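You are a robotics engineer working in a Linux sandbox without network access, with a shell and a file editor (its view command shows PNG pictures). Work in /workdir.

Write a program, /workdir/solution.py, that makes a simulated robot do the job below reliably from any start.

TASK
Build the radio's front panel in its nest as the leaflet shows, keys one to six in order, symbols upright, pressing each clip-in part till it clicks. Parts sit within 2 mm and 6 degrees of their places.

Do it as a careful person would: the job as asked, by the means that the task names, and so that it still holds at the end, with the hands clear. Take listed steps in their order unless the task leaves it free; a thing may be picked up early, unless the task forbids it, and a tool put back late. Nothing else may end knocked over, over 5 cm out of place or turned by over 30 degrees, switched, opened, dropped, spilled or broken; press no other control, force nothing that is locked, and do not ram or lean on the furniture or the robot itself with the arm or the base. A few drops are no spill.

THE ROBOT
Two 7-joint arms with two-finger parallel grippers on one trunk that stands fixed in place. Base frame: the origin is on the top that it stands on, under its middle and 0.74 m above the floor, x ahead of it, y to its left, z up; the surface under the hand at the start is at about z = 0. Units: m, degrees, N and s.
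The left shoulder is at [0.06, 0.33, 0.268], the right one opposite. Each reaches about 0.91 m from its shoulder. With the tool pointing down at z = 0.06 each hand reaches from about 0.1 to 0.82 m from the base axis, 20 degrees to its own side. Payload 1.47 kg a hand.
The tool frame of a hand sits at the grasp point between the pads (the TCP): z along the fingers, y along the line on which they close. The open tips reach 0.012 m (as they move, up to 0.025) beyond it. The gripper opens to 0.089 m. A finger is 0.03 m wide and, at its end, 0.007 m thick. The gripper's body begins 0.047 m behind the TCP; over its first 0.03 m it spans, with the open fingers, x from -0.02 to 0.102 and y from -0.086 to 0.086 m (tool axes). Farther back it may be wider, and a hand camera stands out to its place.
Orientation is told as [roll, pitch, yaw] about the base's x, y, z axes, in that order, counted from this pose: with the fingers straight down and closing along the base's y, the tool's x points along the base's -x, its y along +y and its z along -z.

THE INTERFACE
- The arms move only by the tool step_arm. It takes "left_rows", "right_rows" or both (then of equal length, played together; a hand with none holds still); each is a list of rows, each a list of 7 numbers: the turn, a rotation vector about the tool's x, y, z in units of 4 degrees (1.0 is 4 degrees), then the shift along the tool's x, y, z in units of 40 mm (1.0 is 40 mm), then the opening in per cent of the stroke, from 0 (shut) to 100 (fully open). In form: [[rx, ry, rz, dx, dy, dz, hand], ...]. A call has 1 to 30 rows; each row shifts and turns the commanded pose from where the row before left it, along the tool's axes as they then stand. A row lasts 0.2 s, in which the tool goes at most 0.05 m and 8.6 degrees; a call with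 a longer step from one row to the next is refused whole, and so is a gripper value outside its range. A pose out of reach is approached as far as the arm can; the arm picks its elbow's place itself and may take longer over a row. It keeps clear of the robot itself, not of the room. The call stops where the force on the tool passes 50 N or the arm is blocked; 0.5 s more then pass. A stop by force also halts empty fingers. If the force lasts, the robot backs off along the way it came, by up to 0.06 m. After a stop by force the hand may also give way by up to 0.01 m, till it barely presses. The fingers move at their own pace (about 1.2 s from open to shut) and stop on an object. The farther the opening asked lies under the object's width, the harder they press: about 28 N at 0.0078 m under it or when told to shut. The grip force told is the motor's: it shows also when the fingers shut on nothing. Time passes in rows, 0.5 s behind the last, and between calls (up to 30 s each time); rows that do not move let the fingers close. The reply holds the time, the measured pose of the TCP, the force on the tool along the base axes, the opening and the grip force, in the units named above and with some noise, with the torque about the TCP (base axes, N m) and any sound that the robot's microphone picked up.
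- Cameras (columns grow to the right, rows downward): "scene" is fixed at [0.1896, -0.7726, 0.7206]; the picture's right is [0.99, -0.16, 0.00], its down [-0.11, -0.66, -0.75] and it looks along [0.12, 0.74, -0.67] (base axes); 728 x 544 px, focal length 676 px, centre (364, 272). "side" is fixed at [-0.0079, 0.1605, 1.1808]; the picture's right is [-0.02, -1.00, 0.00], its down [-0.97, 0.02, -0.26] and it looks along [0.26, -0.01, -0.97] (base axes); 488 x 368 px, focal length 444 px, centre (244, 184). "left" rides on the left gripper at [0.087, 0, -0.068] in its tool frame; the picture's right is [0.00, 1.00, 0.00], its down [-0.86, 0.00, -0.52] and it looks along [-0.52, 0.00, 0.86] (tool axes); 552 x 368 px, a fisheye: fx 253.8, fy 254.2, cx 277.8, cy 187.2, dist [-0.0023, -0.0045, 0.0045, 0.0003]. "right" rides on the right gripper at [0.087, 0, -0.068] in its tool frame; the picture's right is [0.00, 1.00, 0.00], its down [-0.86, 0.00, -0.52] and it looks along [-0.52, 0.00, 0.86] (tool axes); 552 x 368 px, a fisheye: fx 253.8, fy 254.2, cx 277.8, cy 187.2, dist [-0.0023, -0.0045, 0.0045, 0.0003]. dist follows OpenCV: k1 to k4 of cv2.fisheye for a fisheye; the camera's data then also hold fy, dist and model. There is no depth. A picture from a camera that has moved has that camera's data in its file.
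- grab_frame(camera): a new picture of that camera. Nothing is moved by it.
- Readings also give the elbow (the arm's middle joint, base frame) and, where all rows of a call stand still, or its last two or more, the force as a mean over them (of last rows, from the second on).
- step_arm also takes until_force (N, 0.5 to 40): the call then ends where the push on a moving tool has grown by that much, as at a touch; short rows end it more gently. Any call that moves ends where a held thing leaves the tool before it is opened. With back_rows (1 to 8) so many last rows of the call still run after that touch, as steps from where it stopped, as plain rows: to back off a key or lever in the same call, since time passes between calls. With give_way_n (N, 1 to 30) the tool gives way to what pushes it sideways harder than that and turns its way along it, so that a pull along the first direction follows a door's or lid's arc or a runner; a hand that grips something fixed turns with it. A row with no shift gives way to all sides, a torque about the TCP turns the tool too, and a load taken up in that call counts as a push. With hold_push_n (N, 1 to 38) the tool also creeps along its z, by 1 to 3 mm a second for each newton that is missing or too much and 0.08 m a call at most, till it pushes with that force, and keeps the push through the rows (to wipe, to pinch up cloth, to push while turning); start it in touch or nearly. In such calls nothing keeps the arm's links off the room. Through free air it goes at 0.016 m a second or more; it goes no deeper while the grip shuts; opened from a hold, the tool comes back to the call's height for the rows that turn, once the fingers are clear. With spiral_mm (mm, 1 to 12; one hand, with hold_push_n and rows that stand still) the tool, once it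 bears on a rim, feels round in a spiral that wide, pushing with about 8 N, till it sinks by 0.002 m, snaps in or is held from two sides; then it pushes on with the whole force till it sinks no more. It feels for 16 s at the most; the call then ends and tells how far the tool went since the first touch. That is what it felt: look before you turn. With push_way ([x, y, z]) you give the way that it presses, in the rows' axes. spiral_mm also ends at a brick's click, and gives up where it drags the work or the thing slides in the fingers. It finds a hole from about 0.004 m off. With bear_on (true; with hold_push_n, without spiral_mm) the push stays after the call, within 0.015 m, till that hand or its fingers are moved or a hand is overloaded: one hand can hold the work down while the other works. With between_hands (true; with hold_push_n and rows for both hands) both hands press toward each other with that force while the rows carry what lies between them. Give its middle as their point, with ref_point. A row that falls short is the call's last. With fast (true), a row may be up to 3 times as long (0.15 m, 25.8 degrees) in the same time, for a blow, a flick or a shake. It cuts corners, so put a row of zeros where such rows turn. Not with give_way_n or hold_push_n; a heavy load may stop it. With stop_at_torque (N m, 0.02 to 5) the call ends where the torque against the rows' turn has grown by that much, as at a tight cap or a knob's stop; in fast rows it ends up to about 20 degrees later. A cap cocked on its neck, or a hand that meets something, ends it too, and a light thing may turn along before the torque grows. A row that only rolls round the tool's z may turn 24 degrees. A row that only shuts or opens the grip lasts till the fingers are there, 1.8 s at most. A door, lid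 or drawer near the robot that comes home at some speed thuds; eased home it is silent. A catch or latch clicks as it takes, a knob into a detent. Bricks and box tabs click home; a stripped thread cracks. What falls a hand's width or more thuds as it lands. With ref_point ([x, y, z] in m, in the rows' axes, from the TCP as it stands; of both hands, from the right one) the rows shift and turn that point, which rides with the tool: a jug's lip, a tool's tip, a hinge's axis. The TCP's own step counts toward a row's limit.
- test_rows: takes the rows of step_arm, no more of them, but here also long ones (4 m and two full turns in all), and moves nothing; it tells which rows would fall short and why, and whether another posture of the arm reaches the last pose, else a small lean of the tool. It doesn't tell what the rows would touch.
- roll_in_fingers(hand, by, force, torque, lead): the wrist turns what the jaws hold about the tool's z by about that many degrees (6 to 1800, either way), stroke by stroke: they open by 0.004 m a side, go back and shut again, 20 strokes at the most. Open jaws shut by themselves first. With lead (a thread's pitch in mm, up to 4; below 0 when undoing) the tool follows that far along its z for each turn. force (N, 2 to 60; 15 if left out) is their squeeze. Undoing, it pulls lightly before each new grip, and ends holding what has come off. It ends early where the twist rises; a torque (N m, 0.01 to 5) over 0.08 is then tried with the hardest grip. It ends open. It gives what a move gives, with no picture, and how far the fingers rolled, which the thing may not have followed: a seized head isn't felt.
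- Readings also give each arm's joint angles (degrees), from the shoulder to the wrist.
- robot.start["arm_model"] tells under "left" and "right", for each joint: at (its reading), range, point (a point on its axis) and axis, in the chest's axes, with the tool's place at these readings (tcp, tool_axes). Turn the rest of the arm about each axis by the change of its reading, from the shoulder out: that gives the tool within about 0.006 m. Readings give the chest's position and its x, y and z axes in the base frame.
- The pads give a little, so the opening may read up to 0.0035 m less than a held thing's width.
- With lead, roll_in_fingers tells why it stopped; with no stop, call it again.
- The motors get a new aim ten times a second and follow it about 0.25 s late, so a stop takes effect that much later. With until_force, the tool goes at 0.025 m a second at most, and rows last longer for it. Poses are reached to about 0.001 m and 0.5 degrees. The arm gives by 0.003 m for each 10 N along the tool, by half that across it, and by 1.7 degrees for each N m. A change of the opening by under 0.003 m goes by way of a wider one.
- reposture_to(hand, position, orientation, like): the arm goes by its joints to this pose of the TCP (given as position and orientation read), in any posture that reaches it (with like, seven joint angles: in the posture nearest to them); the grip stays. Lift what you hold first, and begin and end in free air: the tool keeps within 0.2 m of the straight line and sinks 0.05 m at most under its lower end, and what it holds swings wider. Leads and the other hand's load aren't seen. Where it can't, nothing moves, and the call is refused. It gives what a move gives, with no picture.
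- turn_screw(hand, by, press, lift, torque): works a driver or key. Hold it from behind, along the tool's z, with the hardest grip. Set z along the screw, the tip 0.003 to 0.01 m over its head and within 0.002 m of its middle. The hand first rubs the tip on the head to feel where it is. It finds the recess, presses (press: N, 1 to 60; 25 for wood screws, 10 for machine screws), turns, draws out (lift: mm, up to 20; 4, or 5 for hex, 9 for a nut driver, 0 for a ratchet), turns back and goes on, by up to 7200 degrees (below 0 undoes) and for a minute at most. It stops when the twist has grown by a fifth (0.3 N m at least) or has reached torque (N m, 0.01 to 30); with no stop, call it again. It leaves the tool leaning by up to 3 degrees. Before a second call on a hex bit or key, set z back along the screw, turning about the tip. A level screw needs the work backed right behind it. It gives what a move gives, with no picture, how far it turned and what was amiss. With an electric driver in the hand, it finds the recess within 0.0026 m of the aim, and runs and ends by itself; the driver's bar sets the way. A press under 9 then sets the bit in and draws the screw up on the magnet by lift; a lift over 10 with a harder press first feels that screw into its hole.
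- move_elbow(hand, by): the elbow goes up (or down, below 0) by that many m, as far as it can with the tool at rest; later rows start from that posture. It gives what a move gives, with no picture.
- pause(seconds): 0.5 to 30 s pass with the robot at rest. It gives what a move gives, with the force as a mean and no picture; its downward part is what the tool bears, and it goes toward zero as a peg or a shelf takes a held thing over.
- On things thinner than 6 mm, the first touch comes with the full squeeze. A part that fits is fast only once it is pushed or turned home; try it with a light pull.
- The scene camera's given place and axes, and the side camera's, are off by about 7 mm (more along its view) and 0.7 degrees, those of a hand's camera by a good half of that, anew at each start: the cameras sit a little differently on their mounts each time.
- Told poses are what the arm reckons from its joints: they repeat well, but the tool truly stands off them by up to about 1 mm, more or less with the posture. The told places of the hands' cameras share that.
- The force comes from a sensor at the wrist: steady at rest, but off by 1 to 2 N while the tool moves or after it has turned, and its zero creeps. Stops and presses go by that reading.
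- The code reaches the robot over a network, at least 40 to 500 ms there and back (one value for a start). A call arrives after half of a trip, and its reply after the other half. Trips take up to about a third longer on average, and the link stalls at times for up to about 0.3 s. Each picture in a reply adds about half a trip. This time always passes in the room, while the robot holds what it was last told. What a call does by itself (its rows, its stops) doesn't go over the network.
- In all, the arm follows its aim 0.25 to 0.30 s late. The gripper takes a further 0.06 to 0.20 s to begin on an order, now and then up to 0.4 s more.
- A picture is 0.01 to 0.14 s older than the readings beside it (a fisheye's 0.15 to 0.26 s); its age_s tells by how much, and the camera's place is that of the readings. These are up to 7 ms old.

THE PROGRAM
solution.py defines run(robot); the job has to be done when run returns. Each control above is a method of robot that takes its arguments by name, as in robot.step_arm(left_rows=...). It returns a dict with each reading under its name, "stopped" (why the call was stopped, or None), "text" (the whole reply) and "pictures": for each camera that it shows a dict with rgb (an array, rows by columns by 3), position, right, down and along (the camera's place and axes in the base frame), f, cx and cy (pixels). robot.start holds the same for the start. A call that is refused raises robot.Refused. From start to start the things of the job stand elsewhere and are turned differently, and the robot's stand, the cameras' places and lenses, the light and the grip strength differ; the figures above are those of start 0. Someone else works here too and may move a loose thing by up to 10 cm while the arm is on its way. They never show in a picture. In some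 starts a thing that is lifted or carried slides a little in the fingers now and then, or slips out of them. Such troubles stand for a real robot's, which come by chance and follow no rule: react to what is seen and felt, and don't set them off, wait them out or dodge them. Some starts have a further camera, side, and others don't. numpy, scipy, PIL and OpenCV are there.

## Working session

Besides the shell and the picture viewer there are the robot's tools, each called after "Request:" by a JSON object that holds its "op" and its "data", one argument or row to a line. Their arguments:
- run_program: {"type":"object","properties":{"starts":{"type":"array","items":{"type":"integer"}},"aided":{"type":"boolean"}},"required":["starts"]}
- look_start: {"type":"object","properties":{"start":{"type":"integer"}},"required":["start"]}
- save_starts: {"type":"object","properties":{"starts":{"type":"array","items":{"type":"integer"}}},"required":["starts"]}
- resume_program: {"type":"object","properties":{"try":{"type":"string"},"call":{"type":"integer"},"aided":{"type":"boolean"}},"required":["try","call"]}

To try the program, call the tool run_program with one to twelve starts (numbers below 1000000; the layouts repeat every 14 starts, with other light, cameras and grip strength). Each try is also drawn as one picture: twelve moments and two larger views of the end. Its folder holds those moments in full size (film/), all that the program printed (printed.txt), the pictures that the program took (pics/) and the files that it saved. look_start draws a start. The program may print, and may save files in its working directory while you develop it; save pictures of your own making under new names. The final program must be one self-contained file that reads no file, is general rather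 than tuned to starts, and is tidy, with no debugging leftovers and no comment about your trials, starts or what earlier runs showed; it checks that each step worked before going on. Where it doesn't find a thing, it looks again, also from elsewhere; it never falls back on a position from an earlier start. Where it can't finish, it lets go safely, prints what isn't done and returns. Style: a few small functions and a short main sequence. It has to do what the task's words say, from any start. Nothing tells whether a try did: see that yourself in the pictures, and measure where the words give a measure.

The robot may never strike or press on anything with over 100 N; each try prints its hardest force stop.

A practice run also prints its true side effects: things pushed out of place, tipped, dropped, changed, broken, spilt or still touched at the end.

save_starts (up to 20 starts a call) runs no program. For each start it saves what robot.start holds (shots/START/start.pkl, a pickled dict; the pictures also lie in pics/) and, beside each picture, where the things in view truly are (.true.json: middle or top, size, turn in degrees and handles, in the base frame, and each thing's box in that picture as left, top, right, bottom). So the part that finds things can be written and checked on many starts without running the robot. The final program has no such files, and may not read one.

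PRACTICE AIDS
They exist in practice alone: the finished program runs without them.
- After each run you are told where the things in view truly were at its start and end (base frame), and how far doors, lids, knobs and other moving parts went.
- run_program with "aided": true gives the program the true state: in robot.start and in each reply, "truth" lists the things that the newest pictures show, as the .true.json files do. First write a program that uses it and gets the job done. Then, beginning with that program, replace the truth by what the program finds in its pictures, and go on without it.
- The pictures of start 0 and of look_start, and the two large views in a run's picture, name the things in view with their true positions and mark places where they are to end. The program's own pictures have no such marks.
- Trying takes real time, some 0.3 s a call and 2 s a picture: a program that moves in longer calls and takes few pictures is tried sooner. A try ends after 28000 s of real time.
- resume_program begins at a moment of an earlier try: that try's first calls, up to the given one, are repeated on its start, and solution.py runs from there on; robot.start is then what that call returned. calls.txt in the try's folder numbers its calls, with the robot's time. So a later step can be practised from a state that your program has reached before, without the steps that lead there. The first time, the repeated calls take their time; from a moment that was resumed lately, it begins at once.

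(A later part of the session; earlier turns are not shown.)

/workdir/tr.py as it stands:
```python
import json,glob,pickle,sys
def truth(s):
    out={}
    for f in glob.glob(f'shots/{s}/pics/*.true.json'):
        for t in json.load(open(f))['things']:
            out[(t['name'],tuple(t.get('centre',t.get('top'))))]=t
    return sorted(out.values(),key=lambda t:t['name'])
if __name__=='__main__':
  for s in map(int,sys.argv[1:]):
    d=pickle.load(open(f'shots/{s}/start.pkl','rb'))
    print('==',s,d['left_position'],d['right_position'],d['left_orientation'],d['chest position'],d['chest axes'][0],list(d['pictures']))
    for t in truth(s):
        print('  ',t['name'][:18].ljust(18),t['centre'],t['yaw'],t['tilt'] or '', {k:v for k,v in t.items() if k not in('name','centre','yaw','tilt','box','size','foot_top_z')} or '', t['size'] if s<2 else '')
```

```bash
cd /workdir; cat > lib0.py <<'E'
import numpy as np, cv2, pickle
from scipy.spatial.transform import Rotation as Rot
R0=np.diag([-1.,1.,-1.])
def ori(r,p,y): return Rot.from_euler('xyz',[r,p,y],degrees=True).as_matrix()@R0
class Arm:
    def __init__(s,robot,side,st):
        s.r=robot; s.side=side; s.st=st; s.grip=100.
    def pose(s):
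        d=s.st['last']; return np.array(d[s.side+'_position'],float), ori(*d[s.side+'_orientation'])
    def rows(s,p,R,step=0.04,turn=8.,grip=None):
        p0,Ra=s.pose()
        rv=Rot.from_matrix(Ra.T@R).as_rotvec()
        n=int(max(1,np.ceil(np.linalg.norm(p-p0)/step),np.ceil(np.degrees(np.linalg.norm(rv))/turn)))
        out=[]
        for i in range(n):
            Ri=Ra@Rot.from_rotvec(rv*i/n).as_matrix()
            out.append([*(np.degrees(rv)/n/4),*(Ri.T@(p-p0)/n/0.04),s.grip])
        return [[float(v) for v in r] for r in out]
    def play(s,rows,**k):
        d=s.r.step_arm(**{s.side+'_rows':rows},**k); s.st['last']=d; return d
    def go(s,p,R,step=0.04,turn=8.,**k):
        p=np.array(p,float)
        rows=s.rows(p,R,step,turn)
        for i in range(0,len(rows),30):
            d=s.play(rows[i:i+30],**k)
            if d['stopped']: print('STOP',d['stopped']); break
        q,Q=s.pose()
        print(s.side,'t',d['t'],'to',p.round(4),'err mm',((q-p)*1000).round(1),'deg',np.degrees(Rot.from_matrix(Q@R.T).as_rotvec()).round(2),d[s.side+'_joint angles'],list(d.get('pictures',{})))
        return d
    def snap(s,name,cam=None):
        d=s.r.grab_frame(camera=cam or s.side)
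        pickle.dump((d,s.st['last'] and {k:v for k,v in s.st['last'].items() if k!='pictures'}),open(name+'.pkl','wb'))
        return d
E
cat lib0.py > solution.py; cat >> solution.py <<'E'
def run(robot):
    st={'last':robot.start}
    L=Arm(robot,'left',st); R=Arm(robot,'right',st)
    print([a for a in dir(robot) if not a.startswith('_')])
    d=R.go([0.35,-0.4,0.3],ori(0,0,0))
    print(d['text']); print(list(d))
    L.go([0.40,0.10,0.27],ori(0,-25,0))
    d=L.snap('a'); print(d['text']); print(list(d))
    k=0
    for x,z,ys in ((0.53,0.24,(0.22,0.1,-0.02)),(0.47,0.16,(-0.02,0.1,0.22)),(0.42,0.09,(0.22,0.1,-0.02))):
        for y in ys:
            L.go([x-0.02,y,z+0.01],ori(0,-22,0))
            L.snap('b%d'%k); k+=1
    L.go([0.33,0.17,0.14],ori(0,0,0)); L.snap('c0')
    L.go([0.33,0.17,0.10],ori(0,30,0)); L.snap('c1')
    L.go([0.33,0.11,0.06],ori(0,30,0)); L.snap('c2')
    L.go([0.33,0.23,0.06],ori(0,30,0)); L.snap('c3')
    print(robot.test_rows(left_rows=[[0,0,40,0,0,-2,100],[0,0,40,0,0,0,100],[0,0,0,-30,0,0,100]]))
E
```

```text
(no output)
```

Request:
{"op": "run_program", "data": {
  "starts": [0],
  "aided": true
}}

```text
start 0: the program ran to its end; ended at 28 s after 30 calls; force stops 0; side effects: none; picture: runs/003_start0/film.png
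truly, at the start (base frame, m): white light guide middle [0.39, -0.192, 0.012], turned -108.0 degrees; silver knob ring middle [0.168, 0.331, 0.004], turned -47.0 degrees; silver knob ring middle [0.135, 0.424, 0.004], turned -3.0 degrees; display middle [0.408, 0.137, 0.007], turned 68.0 degrees; number one key middle [0.149, -0.005, 0.01], turned -47.0 degrees; number two key middle [0.434, 0.045, 0.01], turned -74.0 degrees; number three key middle [0.205, -0.154, 0.01], turned -109.0 degrees; number four key middle [0.2, 0.01, 0.01], turned -120.0 degrees; number five key middle [0.291, -0.115, 0.01], turned -72.0 degrees; number six key middle [0.244, -0.078, 0.01], turned -91.0 degrees; red power key middle [0.175, -0.052, 0.01], turned -65.0 degrees; blue eject key middle [0.174, -0.232, 0.01], turned 47.0 degrees; black bezel middle [0.398, 0.531, 0.009], turned 180.0 degrees; silver slot trim middle [0.361, 0.382, 0.006], turned 56.0 degrees; black fascia knob middle [0.156, 0.078, 0.01], turned 6.0 degrees; black fascia knob middle [0.4, -0.369, 0.01], turned -71.0 degrees
truly, at the end (base frame, m): white light guide middle [0.39, -0.192, 0.012], turned -108.0 degrees; silver knob ring middle [0.168, 0.331, 0.004], turned -47.0 degrees; silver knob ring middle [0.135, 0.424, 0.004], turned -3.0 degrees; display middle [0.408, 0.137, 0.007], turned 68.0 degrees; number one key middle [0.149, -0.005, 0.01], turned -47.0 degrees; number two key middle [0.434, 0.045, 0.01], turned -74.0 degrees; number three key middle [0.205, -0.154, 0.01], turned -109.0 degrees; number four key middle [0.2, 0.01, 0.01], turned -120.0 degrees; number five key middle [0.291, -0.115, 0.01], turned -72.0 degrees; number six key middle [0.244, -0.078, 0.01], turned -91.0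 degrees; red power key middle [0.175, -0.052, 0.01], turned -65.0 degrees; blue eject key middle [0.174, -0.232, 0.01], turned 47.0 degrees; black bezel middle [0.398, 0.531, 0.009], turned 180.0 degrees; silver slot trim middle [0.361, 0.382, 0.006], turned 56.0 degrees; black fascia knob middle [0.156, 0.078, 0.01], turned 6.0 degrees; black fascia knob middle [0.4, -0.369, 0.01], turned -71.0 degrees
ort': 'row 1, 2, 3 (row 1: joint 2, 7 at its end (1 is at the shoulder); short by 0.041 m and 83.0 degrees; no clear posture reaches the last pose from here)', 'truth': [{'name': 'white light guide', 'centre': [0.39, -0.192, 0.012], 'size': [0.1, 0.044, 0.004], 'yaw': -108.0, 'tilt': 0, 'foot_top_z': [0.01, 0.014]}, {'name': 'silver knob ring', 'centre': [0.168, 0.331, 0.004], 'size': [0.041, 0.041, 0.008], 'yaw': -47.0, 'tilt': 0, 'foot_top_z': [0.0, 0.008]}, {'name': 'silver knob ring', 'centre': [0.135, 0.424, 0.004], 'size': [0.041, 0.041, 0.008], 'yaw': -3.0, 'tilt': 0, 'foot_top_z': [0.0, 0.008]}, {'name': 'display', 'centre': [0.408, 0.137, 0.007], 'size': [0.1, 0.044, 0.014], 'yaw': 68.0, 'tilt': 0, 'foot_top_z': [0.0, 0.014]}, {'name': 'number one key', 'centre': [0.149, -0.005, 0.01], 'size': [0.016, 0.014, 0.019], 'yaw': -47.0, 'tilt': 0, 'foot_top_z': [0.0, 0.019]}, {'name': 'number two key', 'centre': [0.434, 0.045, 0.01], 'size': [0.016, 0.014, 0.019], 'yaw': -74.0, 'tilt': 0, 'foot_top_z': [0.0, 0.019]}, {'name': 'number three key', 'centre': [0.205, -0.154, 0.01], 'size': [0.016, 0.014, 0.019], 'yaw': -109.0, 'tilt': 0, 'foot_top_z': [0.0, 0.019]}, {'name': 'number four key', 'centre': [0.2, 0.01, 0.01], 'size': [0.016, 0.014, 0.019], 'yaw': -120.0, 'tilt': 0, 'foot_top_z': [0.0, 0.019]}, {'name': 'number five key', 'centre': [0.291, -0.115, 0.01], 'size':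 [0.016, 0.014, 0.019], 'yaw': -72.0, 'tilt': 0, 'foot_top_z': [0.0, 0.019]}, {'name': 'number six key', 'centre': [0.244, -0.078, 0.01], 'size': [0.016, 0.014, 0.019], 'yaw': -91.0, 'tilt': 0, 'foot_top_z': [0.0, 0.019]}, {'name': 'red power key', 'centre': [0.175, -0.052, 0.01], 'size': [0.028, 0.016, 0.019], 'yaw': -65.0, 'tilt': 0, 'foot_top_z': [0.0, 0.019]}, {'name': 'blue eject key', 'centre': [0.174, -0.232, 0.01], 'size': [0.022, 0.016, 0.019], 'yaw': 47.0, 'tilt': 0, 'foot_top_z': [0.0, 0.019]}, {'name': 'black bezel', 'centre': [0.398, 0.531, 0.009], 'size': [0.243, 0.132, 0.017], 'yaw': 180.0, 'tilt': 0, 'foot_top_z': [0.0, 0.017]}, {'name': 'silver slot trim', 'centre': [0.361, 0.382, 0.006], 'size': [0.136, 0.01, 0.012], 'yaw': 56.0, 'tilt': 0, 'foot_top_z': [0.0, 0.012]}, {'name': 'black fascia knob', 'centre': [0.156, 0.078, 0.01], 'size': [0.031, 0.031, 0.019], 'yaw': 6.0, 'tilt': 0, 'foot_top_z': [0.0, 0.019]}, {'name': 'black fascia knob', 'centre': [0.4, -0.369, 0.01], 'size': [0.031, 0.031, 0.019], 'yaw': -71.0, 'tilt': 0, 'foot_top_z': [0.0, 0.019]}], 'pictures': {}}
```

```bash
cd /workdir/runs/003_start0; ls . pics; cut -c1-600 printed.txt; head -20 calls.txt | cut -c1-200
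```

```text
.:
a.pkl
b0.pkl
b1.pkl
b2.pkl
b3.pkl
b4.pkl
b5.pkl
b6.pkl
b7.pkl
b8.pkl
c0.pkl
c1.pkl
c2.pkl
c3.pkl
calls.txt
film
film.png
pics
printed.txt
solution.py

pics:
000_left.json
000_left.png
000_right.json
000_right.png
000_scene.json
000_scene.png
000_side.json
000_side.png
003_left.json
003_left.png
006_left.json
006_left.png
008_left.json
008_left.png
010_left.json
010_left.png
012_left.json
012_left.png
015_left.json
015_left.png
017_left.json
017_left.png
019_left.json
019_left.png
022_left.json
022_left.png
024_left.json
024_left.png
027_left.json
027_left.png
029_left.json
029_left.png
031_left.json
031_left.png
033_left.json
033_left.png
['Refused', 'start']
right t 2.1 to [ 0.35 -0.4   0.3 ] err mm [-0.3 -0.2 -0.1] deg [ 0.1 -0.1  0. ] [54.2, -57.6, -42.6, 134.0, -34.9, 94.1, -155.1] []
t: 2.1
left_position: [0.4285, 0.1739, 0.2718]
left_orientation: [0.0, 0.0, -0.1]
left_contact_force: [-0.1, 0.0, 0.3]
left_moment: [0.0, -0.02, 0.0]
left_finger_gap: 0.0887
left_grasp_force: 0.0
left_joint angles: [39.0, -15.3, -14.5, 125.0, -4.0, 69.8, -153.7]
left_elbow: [0.0461, 0.3578, 0.5642]
right_position: [0.3497, -0.4002, 0.2999]
right_orientation: [0.1, -0.1, 0.0]
right_contact_force: [0.4, 0.4, 0.7]
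right_moment: [-0.08, 0.06, 0.0]
right_finger_gap: 0.0887
right_grasp_force: 0.2
right_joint angles: [54.2, -57.6, -42.6, 134.0, -34.9, 94.1, -155.1]
right_elbow: [-0.044, -0.5351, 0.4579]
right joints allow a turn about the tool's z of: [360.0, -70.0]
chest position: [-0.0, -0.0, 0.268]
chest axes: [[1.0, -0.0001, 0.0], [0.0001, 1.0, 0.0], [0.0, 0.0, 1.0]]
['stopped', 'text', 't', 'left_position', 'left_orientation', 'left_contact_force', 'left_moment', 'left_finger_gap', 'left_grasp_force', 'left_joint angles', 'left_elbow', 'right_position', 'right_orientation', 'right_contact_force', 'right_moment', 'right_finger_gap', 'right_grasp_force', 'right_joint angles', 'right_elbow', "right joints allow a turn about the tool's z of", 'chest position', 'chest axes', 'truth', 'pictures']
left t 3.6 to [0.4  0.1  0.27] err mm [0.1 0.  0.5] deg [-0.09  0.1   0.26] [38.6, -26.6, 2.1, 142.3, -20.8, 46.9, -127.1] []
taken
['stopped', 'text', 'taken', 'truth', 'pictures']
left t 5.8 to [0.51 0.22 0.25] err mm [0.2 0.3 0. ] deg [-0.  -0.1 -0.3] [34.0, -16.6, -17.7, 136.9, -17.5, 38.8, -152.4] []
left t 7.5 to [0.51 0.1  0.25] err mm [ 0.5 -1.2  0. ] deg [ 0.09 -0.1   0.24] [38.8, -6.3, -7.9, 126.7, -18.4, 41.8, -137.1] []
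left t 9.1 to [ 0.51 -0.02  0.25] err mm [-0.6 -0.1 -1. ] deg [ 0.19 -0.   -0.13] [43.7, 7.2, -1.3, 110.5, -19.9, 47.5, -126.1] []
left t 10.7 to [ 0.45 -0.02  0.17] err mm [0.  0.  1.2] deg [-0.09 -0.1  -0.14] [45.8, 5.2, 0.3, 125.9, -27.2, 36.2, -113.7] []
left t 12.6 to [0.45 0.1  0.17] err mm [-0.5  0.4 -0.9] deg [-0.28 -0.   -0.11] [38.9, -8.9, -5.6, 143.2, -26.0, 29.3, -125.8] []
left t 14.2 to [0.45 0.22 0.17] err mm [-0.5  0.8  0.3] deg [0.09 0.3  0.04] [35.1, -20.6, -19.0, 153.7, -28.1, 27.5, -141.0] []
left t 15.8 to [0.4  0.22 0.1 ] err mm [ 0.5 -1.1  0.9] deg [0.19 0.1  0.17] [27.0, -17.0, -12.8, 164.9, -41.8, 13.8, -126.5] []
left t 18.1 to [0.4 0.1 0.1] err mm [ 0.5  1.1 -0.6] deg [ 0.09 -0.3   0.24] [33.1, -5.6, 1.6, 152.6, -41.6, 19.0, -107.0] []
left t 20.1 to [ 0.4  -0.02  0.1 ] err mm [-0.8 -0.7  0.7] deg [-0.19 -0.1  -0.08] [39.8, 8.3, 9.5, 134.4, -40.1, 28.2, -96.8] []
left t 23.0 to [0.33 0.17 0.14] err mm [ 1.3 -0.3  0. ] deg [-0.1  0.2 -0.3] [33.7, -23.2, -3.4, 155.1, -1.5, 48.2, -148.7] []
left t 24.8 to [0.33 0.17 0.1 ] err mm [-0.7 -0.2 -0.1] deg [-0.09 -0.3   0.35] [33.7, 3.9, -10.9, 134.9, 12.7, 69.5, -164.5] []
left t 26.3 to [0.33 0.11 0.06] err mm [-0.5  0.9 -0.3] deg [ 0.09  0.3  -0.15] [36.6, 13.9, -6.4, 130.1, 17.9, 64.3, -161.9] []
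left t 27.8 to [0.33 0.23 0.06] err mm [0.9 0.1 0.5] deg [-0.17  0.3   0.  ] [27.7, 7.0, -12.9, 139.3, 10.0, 63.7, -172.3] []
{'stopped': None, 'text': 'left hand would fall short: row 1, 2, 3 (row 1: joint 2, 7 at its end (1 is at the shoulder); short by 0.041 m and 83.0 degrees; no clear posture reaches the last pose from here)', 'left hand would fall short': 'row 1, 2, 3 (row 1: joint 2, 7 at its end (1 is at the shoulder); short by 0.041 m and 83.0 degrees; no clear posture reaches the last pose from here)', 'truth': [{'name': 'white light guide', 'centre': [0.39, -0.192, 0.012], 'size': [0.1, 0.044, 0.004], 'yaw': -108.0, 'tilt': 0, 'foot_top_z': [0.01, 0.014]}, {'name': 'silver knob ring', 'centre': [0.168, 0.3
1 2.1 s step_arm
2 3.6 s step_arm
3 3.8 s grab_frame
4 5.8 s step_arm
5 6.0 s grab_frame
6 7.5 s step_arm
7 7.7 s grab_frame
8 9.1 s step_arm
9 9.3 s grab_frame
10 10.7 s step_arm
11 10.9 s grab_frame
12 12.6 s step_arm
13 12.8 s grab_frame
14 14.2 s step_arm
15 14.4 s grab_frame
16 15.8 s step_arm
17 15.9 s grab_frame
18 18.1 s step_arm
19 18.4 s grab_frame
20 20.1 s step_arm
```

View /workdir/runs/003_start0/film.png

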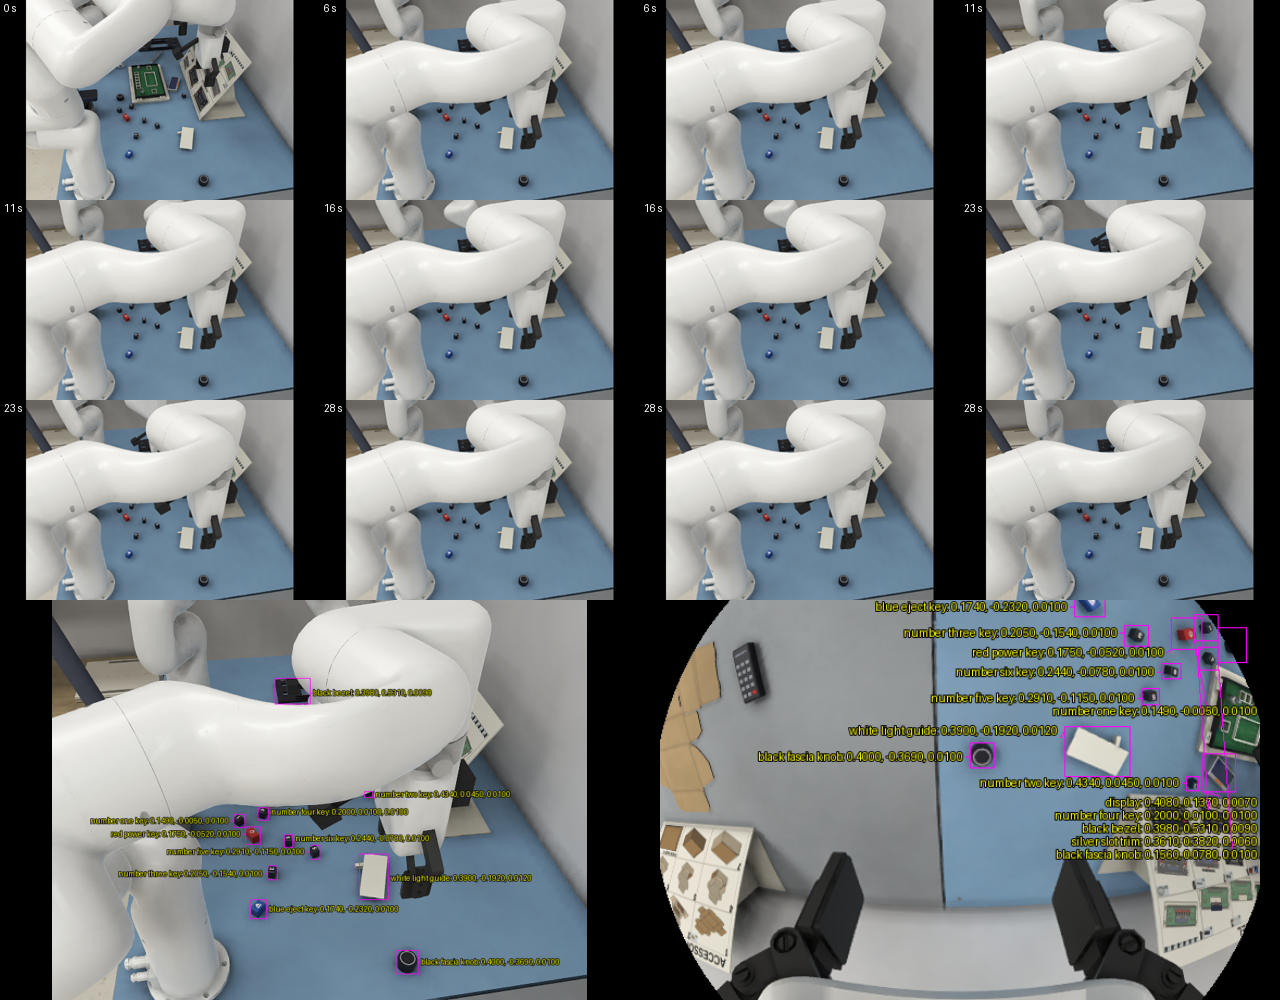

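```bash
cd /workdir; cat > ut.py <<'E'
import numpy as np, cv2, pickle
def load(f):
    d=pickle.load(open(f,'rb'))
    if isinstance(d,tuple): d=d[0]
    return list(d['pictures'].values())[0]
def proj(p,X):
    R=np.array([p['right'],p['down'],p['along']])
    c=(X-p['position'])@R.T
    if p.get('model')=='fisheye':
        r=np.hypot(c[...,0],c[...,1]); th=np.arctan2(r,c[...,2]); k=p['dist']
        td=th*(1+k[0]*th**2+k[1]*th**4+k[2]*th**6+k[3]*th**8); s=td/np.maximum(r,1e-12)
        return np.stack([p['cx']+p['f']*c[...,0]*s,p['cy']+p['fy']*c[...,1]*s],-1)
    return np.stack([p['cx']+p['f']*c[...,0]/c[...,2],p['cy']+p['f']*c[...,1]/c[...,2]],-1)
def undist(p,f=700,w=1400,h=1000):
    u,v=np.meshgrid(np.arange(w)-w/2,np.arange(h)-h/2)
    X=p['position']-u[...,None]*p['right']-v[...,None]*p['down']+f*p['along']
    m=proj(p,X).astype(np.float32)
    return cv2.remap(p['rgb'][...,::-1].copy(),m[...,0],m[...,1],cv2.INTER_CUBIC)
def ortho(p,c,yaw,w,h,res,z):
    a=np.radians(yaw); ex=np.array([np.cos(a),np.sin(a),0]); ey=np.array([-np.sin(a),np.cos(a),0])
    u,v=np.meshgrid((np.arange(w)-(w-1)/2)*res,(np.arange(h)-(h-1)/2)*res)
    X=np.array([c[0],c[1],z])+u[...,None]*ex-v[...,None]*ey
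    m=proj(p,X).astype(np.float32)
    return cv2.remap(p['rgb'][...,::-1].copy(),m[...,0],m[...,1],cv2.INTER_CUBIC)
E
python3 -c "
from ut import *
for n in ['a','b0','b1','b2','b3','b4','b5','b6','b7','b8','c0','c1','c2','c3']:
    cv2.imwrite(f'v/{n}.png',undist(load(f'runs/003_start0/{n}.pkl'),520,1100,800))
"
```

```text
(no output)
```

View /workdir/v/b1.png

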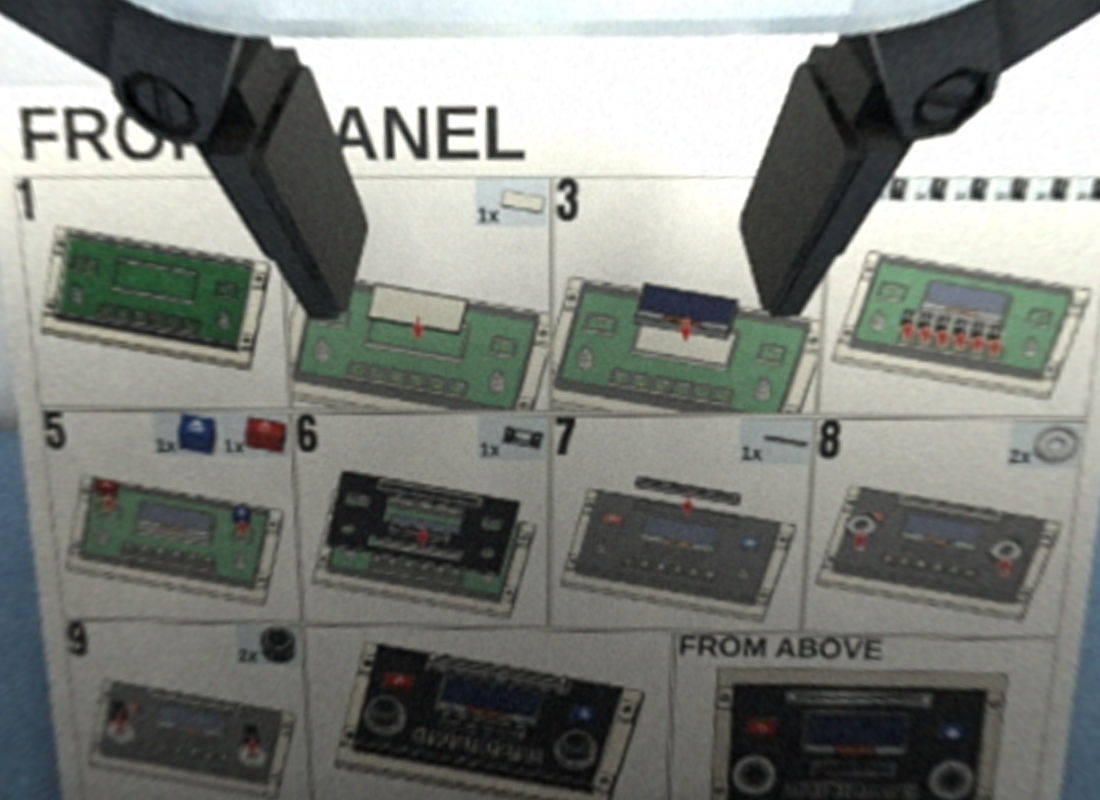

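View /workdir/v/b7.png

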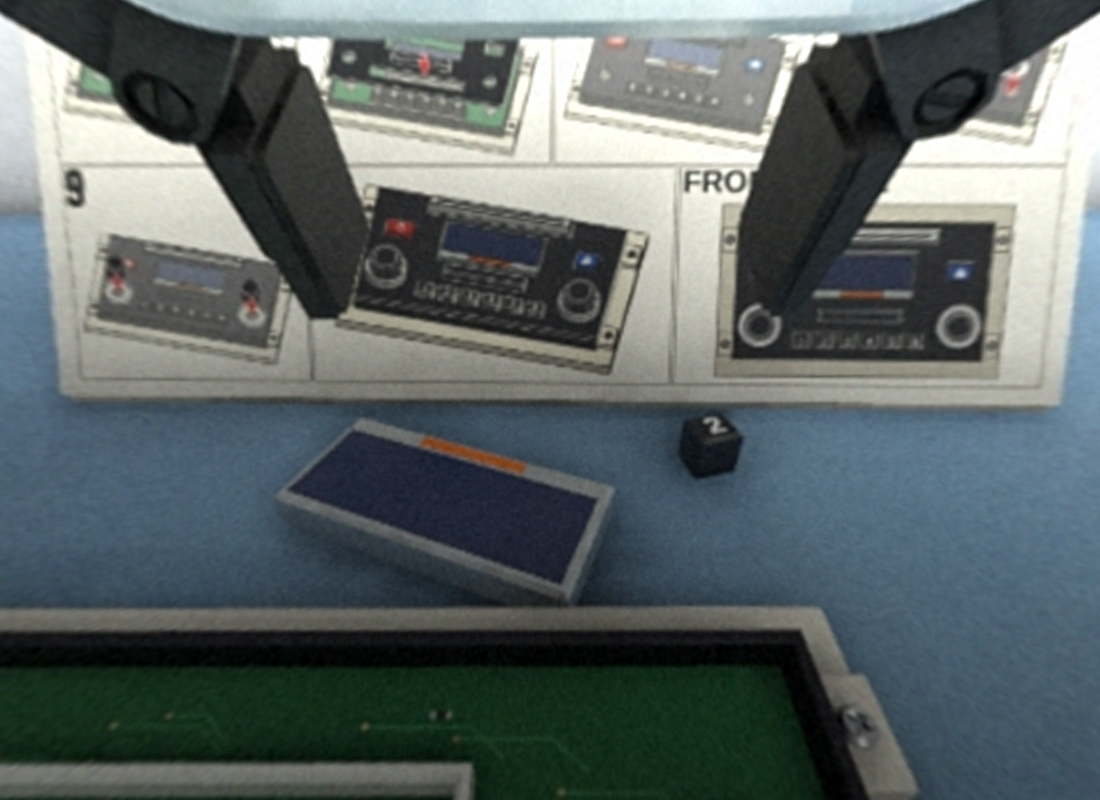

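View /workdir/v/c1.png

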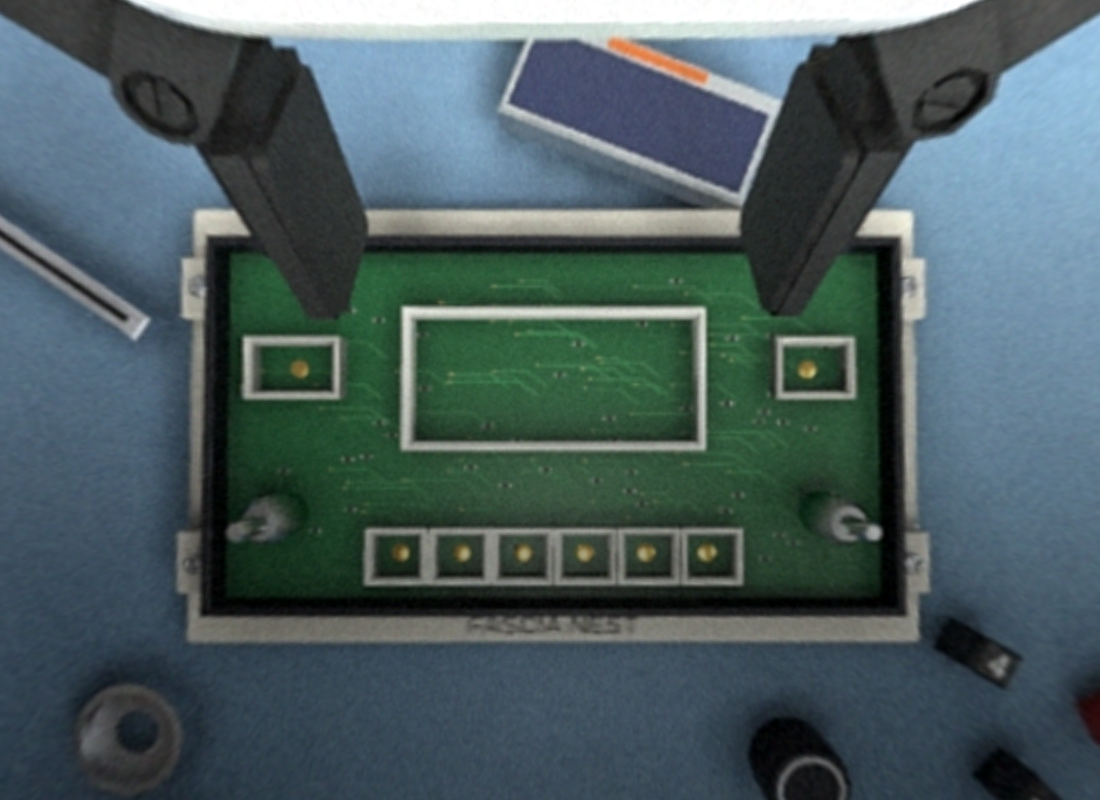

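```bash
cd /workdir; python3 -c "
from ut import *
a=undist(load('runs/003_start0/b8.pkl'),1100,1100,900)[50:550]
b=undist(load('runs/003_start0/b4.pkl'),1100,1100,900)[50:600]
cv2.imwrite('v/a.png',np.vstack([a,b]))
"
```

```text
(no output)
```

View /workdir/v/a.png

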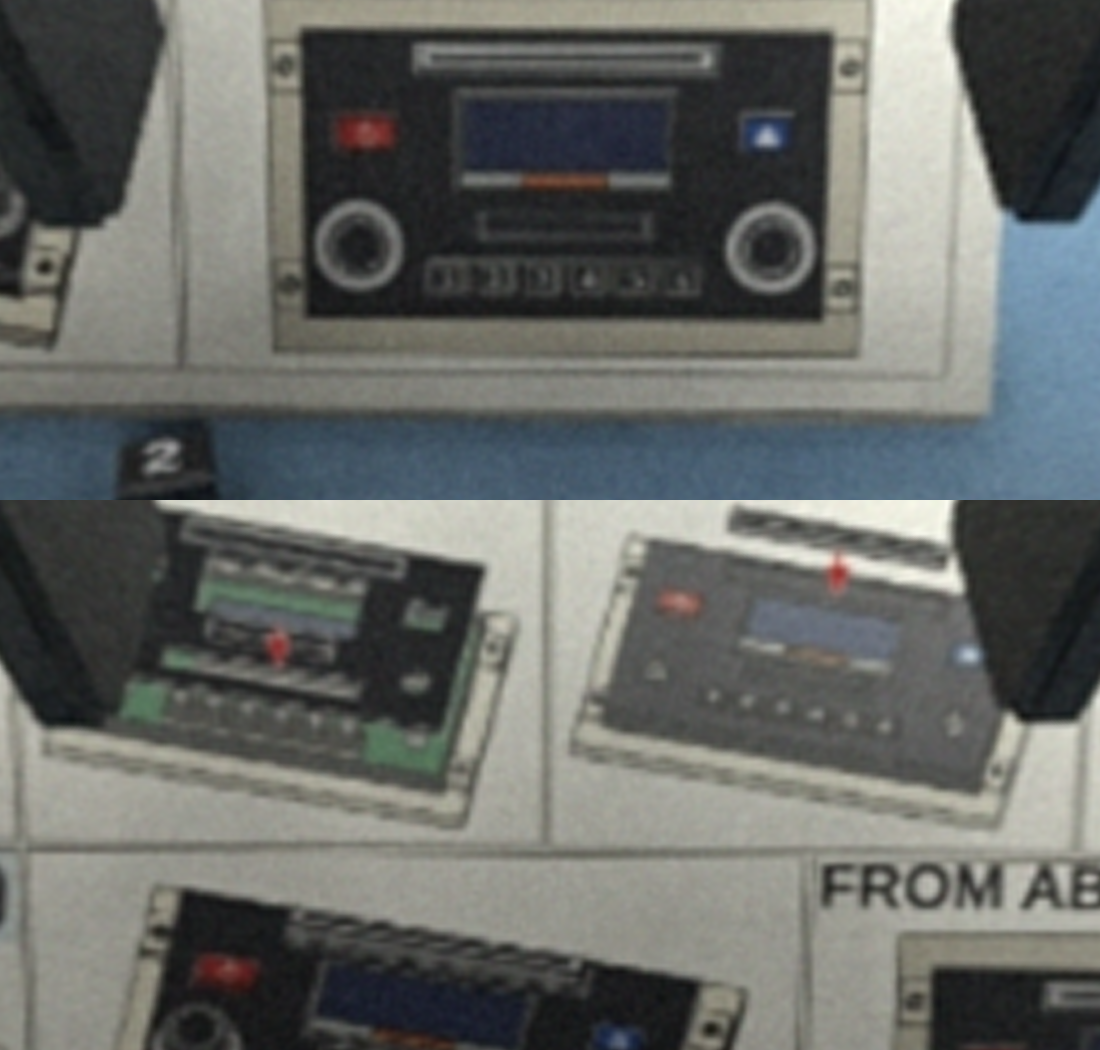

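View /workdir/v/c3.png

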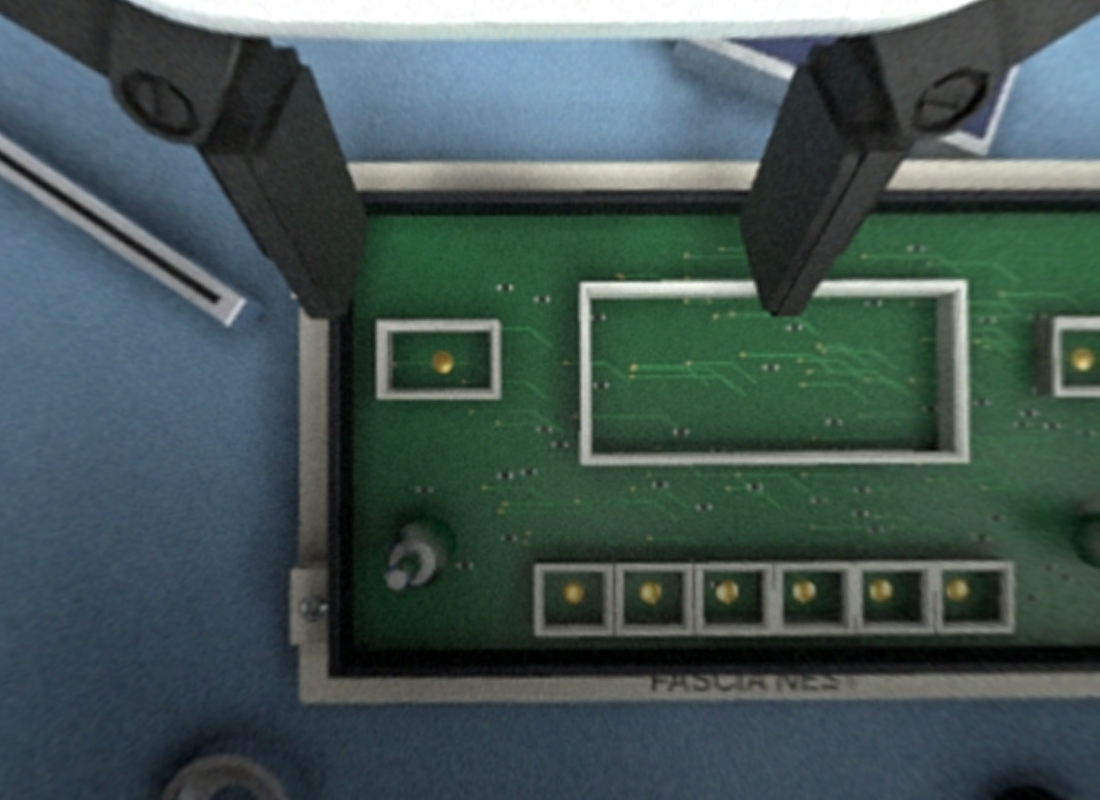

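Request:
{"op": "save_starts", "data": {
  "starts": [14,15,16,20,28,29,30,34,1001,5003]
}}

```text
shots/14: start.pkl, pics/000_scene.true.json, pics/000_right.true.json, pics/000_left.true.json, pics/000_side.true.json
shots/15: start.pkl, pics/000_scene.true.json, pics/000_right.true.json, pics/000_left.true.json, pics/000_side.true.json
shots/16: start.pkl, pics/000_scene.true.json, pics/000_right.true.json, pics/000_left.true.json, pics/000_side.true.json
shots/20: start.pkl, pics/000_scene.true.json, pics/000_right.true.json, pics/000_left.true.json, pics/000_side.true.json
shots/28: start.pkl, pics/000_scene.true.json, pics/000_right.true.json, pics/000_left.true.json, pics/000_side.true.json
shots/29: start.pkl, pics/000_scene.true.json, pics/000_right.true.json, pics/000_left.true.json, pics/000_side.true.json
shots/30: start.pkl, pics/000_scene.true.json, pics/000_right.true.json, pics/000_left.true.json, pics/000_side.true.json
shots/34: start.pkl, pics/000_scene.true.json, pics/000_right.true.json, pics/000_left.true.json, pics/000_side.true.json
shots/1001: start.pkl, pics/000_scene.true.json, pics/000_right.true.json, pics/000_left.true.json, pics/000_side.true.json
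shots/5003: start.pkl, pics/000_scene.true.json, pics/000_right.true.json, pics/000_left.true.json, pics/000_side.true.json
```

```bash
cd /workdir; for s in 0 14 28 1 15 29 2 16 30 6 20 34 7 1001 5 5003; do python3 tr.py $s | egrep "==|guide|bezel" | cut -c1-170; done; python3 -c "
import cv2,numpy as np
S=[14, 15, 16, 20, 28, 29, 30, 34, 1001, 5003,1,2]
ims=[cv2.imread(f'shots/{i}/pics/000_right.png') for i in S]
ims=[cv2.resize(i,(414,276)) for i in ims]
for k,i in zip(S,ims): cv2.putText(i,str(k),(5,25),0,1,(0,0,255),2)
cv2.imwrite('v/a.png',np.vstack([np.hstack(ims[r*4:r*4+4]) for r in range(3)]))"
```

```text
== 0 [0.4286, 0.1739, 0.2718] [0.4379, -0.1481, 0.2626] [0.0, 0.0, -0.1] [-0.0, -0.0, 0.268] [1.0, -0.0004, 0.0] ['scene', 'right', 'left', 'side']
   black bezel        [0.398, 0.531, 0.009] 180.0   [0.243, 0.132, 0.017]
   white light guide  [0.39, -0.192, 0.012] -108.0   [0.1, 0.044, 0.004]
== 14 [0.4284, 0.1749, 0.2651] [0.3632, -0.1468, 0.3164] [0.0, 0.0, -0.1] [-0.0001, 0.0001, 0.268] [1.0, -0.0004, 0.0] ['scene', 'right', 'left', 'side']
   black bezel        [0.398, 0.531, 0.009] 180.0   
   white light guide  [0.39, -0.192, 0.012] -108.0   
== 28 [0.4342, 0.1604, 0.2762] [0.4441, -0.1302, 0.2624] [0.0, 0.0, 0.0] [-0.0, -0.0, 0.2683] [1.0, -0.0004, 0.0] ['scene', 'right', 'left', 'side']
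   black bezel        [0.398, 0.531, 0.009] 180.0   
   white light guide  [0.39, -0.192, 0.012] -108.0   
== 1 [0.4585, -0.0613, 0.2354] [0.3979, -0.4855, 0.3075] [0.0, 0.1, 0.1] [-0.0001, 0.0003, 0.2681] [1.0, 0.0002, 0.0] ['scene', 'right', 'left', 'side']
   black bezel        [0.188, 0.206, 0.009] 20.0   [0.243, 0.132, 0.017]
   white light guide  [0.616, -0.361, 0.012] -58.0   [0.1, 0.044, 0.004]
== 15 [0.4586, -0.0602, 0.2353] [0.4038, -0.4509, 0.2631] [0.0, 0.0, 0.0] [-0.0001, -0.0001, 0.2678] [1.0, 0.0002, 0.0] ['scene', 'right', 'left', 'side']
   black bezel        [0.188, 0.206, 0.009] 20.0   
   white light guide  [0.616, -0.361, 0.012] -58.0   
== 29 [0.3193, -0.0282, 0.3657] [0.4472, -0.489, 0.3101] [0.0, 0.0, 0.0] [-0.0001, -0.0002, 0.268] [1.0, 0.0002, 0.0] ['scene', 'right', 'left', 'side']
   black bezel        [0.188, 0.206, 0.009] 20.0   
   white light guide  [0.616, -0.361, 0.012] -58.0   
== 2 [0.4298, 0.171, 0.2729] [0.3582, -0.1581, 0.3251] [-0.1, 0.0, 0.0] [0.0, -0.0, 0.268] [1.0, -0.0004, 0.0] ['scene', 'right', 'left', 'side']
   black bezel        [0.367, 0.465, 0.009] -90.0   
   white light guide  [0.4, -0.118, 0.008] -89.0 7  
== 16 [0.3369, 0.1999, 0.3579] [0.377, -0.1058, 0.3526] [0.0, 0.0, 0.0] [-0.0001, 0.0, 0.2679] [1.0, 0.0, 0.0] ['scene', 'right', 'left', 'side']
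   black bezel        [0.367, 0.465, 0.009] -90.0   
   white light guide  [0.4, -0.118, 0.008] -89.0 7  
== 30 [0.3516, 0.1719, 0.3304] [0.3686, -0.1324, 0.3323] [0.0, 0.1, -0.1] [0.0, -0.0, 0.2679] [1.0, -0.0004, 0.0] ['scene', 'right', 'left', 'side']
   black bezel        [0.367, 0.465, 0.009] -90.0   
   white light guide  [0.4, -0.118, 0.008] -89.0 7  
== 6 [0.5029, -0.0085, 0.2588] [0.3946, -0.429, 0.3049] [0.0, 0.0, 0.0] [-0.0, -0.0, 0.2679] [1.0, 0.0002, 0.0] ['scene', 'right', 'left', 'side']
   black bezel        [0.155, 0.124, 0.009] -66.0   
   white light guide  [0.609, -0.3, 0.007] -21.0 14  
== 20 [0.3894, -0.0395, 0.2819] [0.4128, -0.4871, 0.3297] [0.0, 0.0, 0.0] [0.0, 0.0001, 0.268] [1.0, 0.0002, 0.0] ['scene', 'right', 'left', 'side']
   black bezel        [0.155, 0.124, 0.009] -66.0   
   white light guide  [0.609, -0.3, 0.007] -21.0 14  
== 34 [0.4618, -0.032, 0.2679] [0.4158, -0.4873, 0.2641] [0.0, -0.1, 0.1] [-0.0, 0.0002, 0.2678] [1.0, 0.0002, 0.0] ['scene', 'right', 'left', 'side']
   black bezel        [0.155, 0.124, 0.009] -66.0   
   white light guide  [0.609, -0.3, 0.007] -21.0 14  
== 7 [0.36, 0.1544, 0.3203] [0.4212, -0.1926, 0.3069] [0.0, 0.0, 0.0] [-0.0001, -0.0002, 0.2679] [1.0, -0.0004, 0.0] ['scene', 'right', 'left', 'side']
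   black bezel        [0.473, 0.49, 0.009] 5.0   
   white light guide  [0.387, -0.118, 0.008] -98.0 6  
== 1001 [0.4026, 0.2279, 0.261] [0.3662, -0.1385, 0.3288] [0.0, 0.0, -0.1] [-0.0001, -0.0001, 0.2682] [1.0, -0.0004, 0.0] ['scene', 'right', 'left', 'side']
   black bezel        [0.473, 0.49, 0.009] 5.0   
   white light guide  [0.387, -0.118, 0.008] -98.0 6  
== 5 [0.3763, 0.1081, 0.3539] [0.4243, -0.1853, 0.2769] [0.1, 0.1, -0.1] [0.0001, -0.0, 0.2679] [1.0, -0.0004, 0.0] ['scene', 'right', 'left', 'side']
   black bezel        [0.451, 0.414, 0.009] 7.0   
   white light guide  [0.394, -0.193, 0.012] -91.0   
== 5003 [0.4176, 0.1991, 0.2685] [0.3586, -0.1581, 0.3612] [0.0, 0.1, 0.0] [-0.0001, -0.0001, 0.268] [1.0, 0.0, 0.0] ['scene', 'right', 'left', 'side']
   black bezel        [0.451, 0.414, 0.009] 7.0   
   white light guide  [0.395, -0.193, 0.012] -91.0   
```

View /workdir/v/a.png

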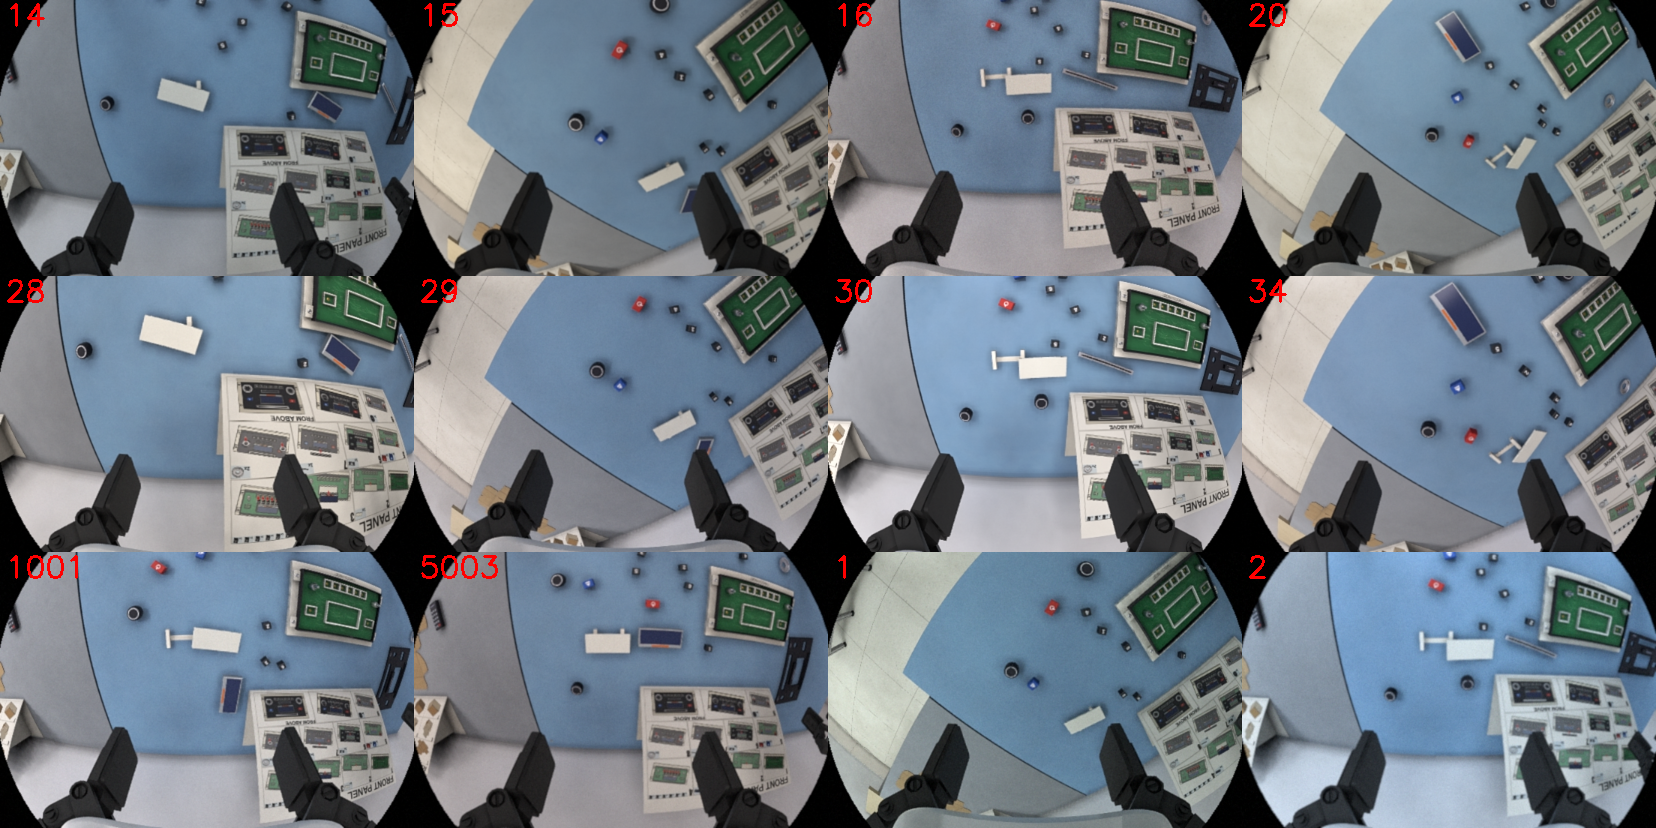

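```bash
cd /workdir; cat lib0.py > solution.py; cat >> solution.py <<'E'
def look(A,target,dist,yaw,pitch,roll=0):
    R=Rot.from_euler('z',yaw,degrees=True).as_matrix()@ori(roll,pitch,0)
    cam=np.array(target)-dist*(R@np.array([-0.517,0,0.856]))
    p=cam-R@np.array([0.087,0,-0.068])
    return p,R
def run(robot):
    st={'last':robot.start}
    L=Arm(robot,'left',st); R=Arm(robot,'right',st)
    def rep(tag,A):
        d=st['last']; s=A.side
        print(tag,d['t'],d[s+'_position'],d[s+'_orientation'],d[s+'_finger_gap'],d[s+'_grasp_force'],d[s+'_contact_force'],d['stopped'])
    rep('start',R)
    for tag,rows in [('x+40',[[0,0,0,1,0,0,100]]),('zero',[[0]*6+[100]]),('zero',[[0]*6+[100]]*3),('x-40',[[0,0,0,-1,0,0,100]]),('zero',[[0]*6+[100]]),
                     ('y+80',[[0,0,0,0,1,0,100]]*2+[[0]*6+[100]]*2),('y-80',[[0,0,0,0,-1,0,100]]*2+[[0]*6+[100]]*2)]+[('y+.2',[[0,0,0,0,.005,0,100]])]*6+[('y-.2',[[0,0,0,0,-.005,0,100]])]*6+[('x+.5',[[0,0,0,.0125,0,0,100]])]*3+[('x-.5',[[0,0,0,-.0125,0,0,100]])]*3+[('rz+.2',[[0,0,0.05,0,0,0,100]])]*3+[('rz-.2',[[0,0,-0.05,0,0,0,100]])]*3:
        R.play(rows); rep(tag,R)
    R.go([0.30,-0.30,0.10],ori(0,0,0))
    for g in (100,75,55,40,28,16,8,0):
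        R.grip=g; R.play([[0]*6+[g]]); rep('grip%d'%g,R)
        R.go([0.30,-0.30,0.035],ori(0,0,0))
        R.snap('f%d'%g)
        d=R.play([[0,0,0,0,0,0.025,g]]*28,until_force=3); rep('touch',R)
        d=robot.pause(seconds=0.5); st['last']=d; rep('touch',R)
        R.snap('ft%d'%g)
        R.go([0.30,-0.30,0.045],ori(0,0,0))
    print(d['text'])
    R.grip=100
    k=0
    for name,t,ds in (('guide',(0.39,-0.192,0.012),0.17),('knob',(0.4,-0.369,0.01),0.14),('five',(0.291,-0.115,0.015),0.14),('power',(0.175,-0.052,0.015),0.15)):
        for j,(yaw,pitch,extra) in enumerate(((0,0,0.01),(0,30,0),(60,15,0),(-50,0,0.01))):
            if name=='power': yaw=yaw/2+90
            p,Q=look(R,t,ds+extra,yaw,pitch)
            R.go(R.pose()[0]+[0,0,0.03],R.pose()[1]); R.go(p+[0,0,0.03],Q); R.go(p,Q); R.snap(f'{name}{j}')
    R.go([0.3,-0.2,0.2],ori(0,0,0)); R.go([0.35,-0.3,0.3],ori(0,0,0))
    N=(0.295,0.17,0.02)
    L.go([0.33,0.17,0.2],ori(0,0,0))
    for j,(off,dist,yaw,pitch,roll) in enumerate([((0,0),0.22,0,0,0),((0,0),0.2,0,30,0),((0,0),0.2,0,15,20),((0,0),0.2,0,15,-20),((0,0.07),0.15,0,25,0),((0,-0.07),0.15,0,25,0),((0,-0.07),0.165,0,0,0),((0,0.07),0.165,0,0,0),
            ((0,0),0.2,-45,10,0),((0,0),0.2,-90,10,0),((-0.03,0.08),0.165,-90,0,0),((0,0),0.2,-135,15,0),((0,0),0.2,-175,15,0),((0,0),0.3,-90,25,0)]):
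        p,Q=look(L,np.add(N,(*off,0)),dist,yaw,pitch,roll); L.go(p,Q); L.snap(f'nest{j}')
    for name,t,ds in (('bezel',(0.398,0.531,0.005),0.2),('trim',(0.361,0.382,0.01),0.15)):
        for j,(yaw,pitch,extra) in enumerate(((-90,0,0.01),(-90,30,0),(-45,15,0),(0,0,0.01),(0,30,0),(-150,10,0))):
            p,Q=look(L,t,ds+extra,yaw,pitch)
            L.go(L.pose()[0]+[0,0,0.03],L.pose()[1]); L.go(p+[0,0,0.03],Q); L.go(p,Q); L.snap(f'{name}{j}')
    for j,(yaw,pitch,extra) in enumerate(((-150,30,0.01),(-120,30,0),(-90,30,0))):
        p,Q=look(L,(0.168+0.04,0.331,0.005),0.15+extra,yaw,pitch)
        L.go(L.pose()[0]+[0,0,0.03],L.pose()[1]); L.go(p+[0,0,0.03],Q); L.go(p,Q); L.snap(f'ring{j}')
E
```

```text
(no output)
```

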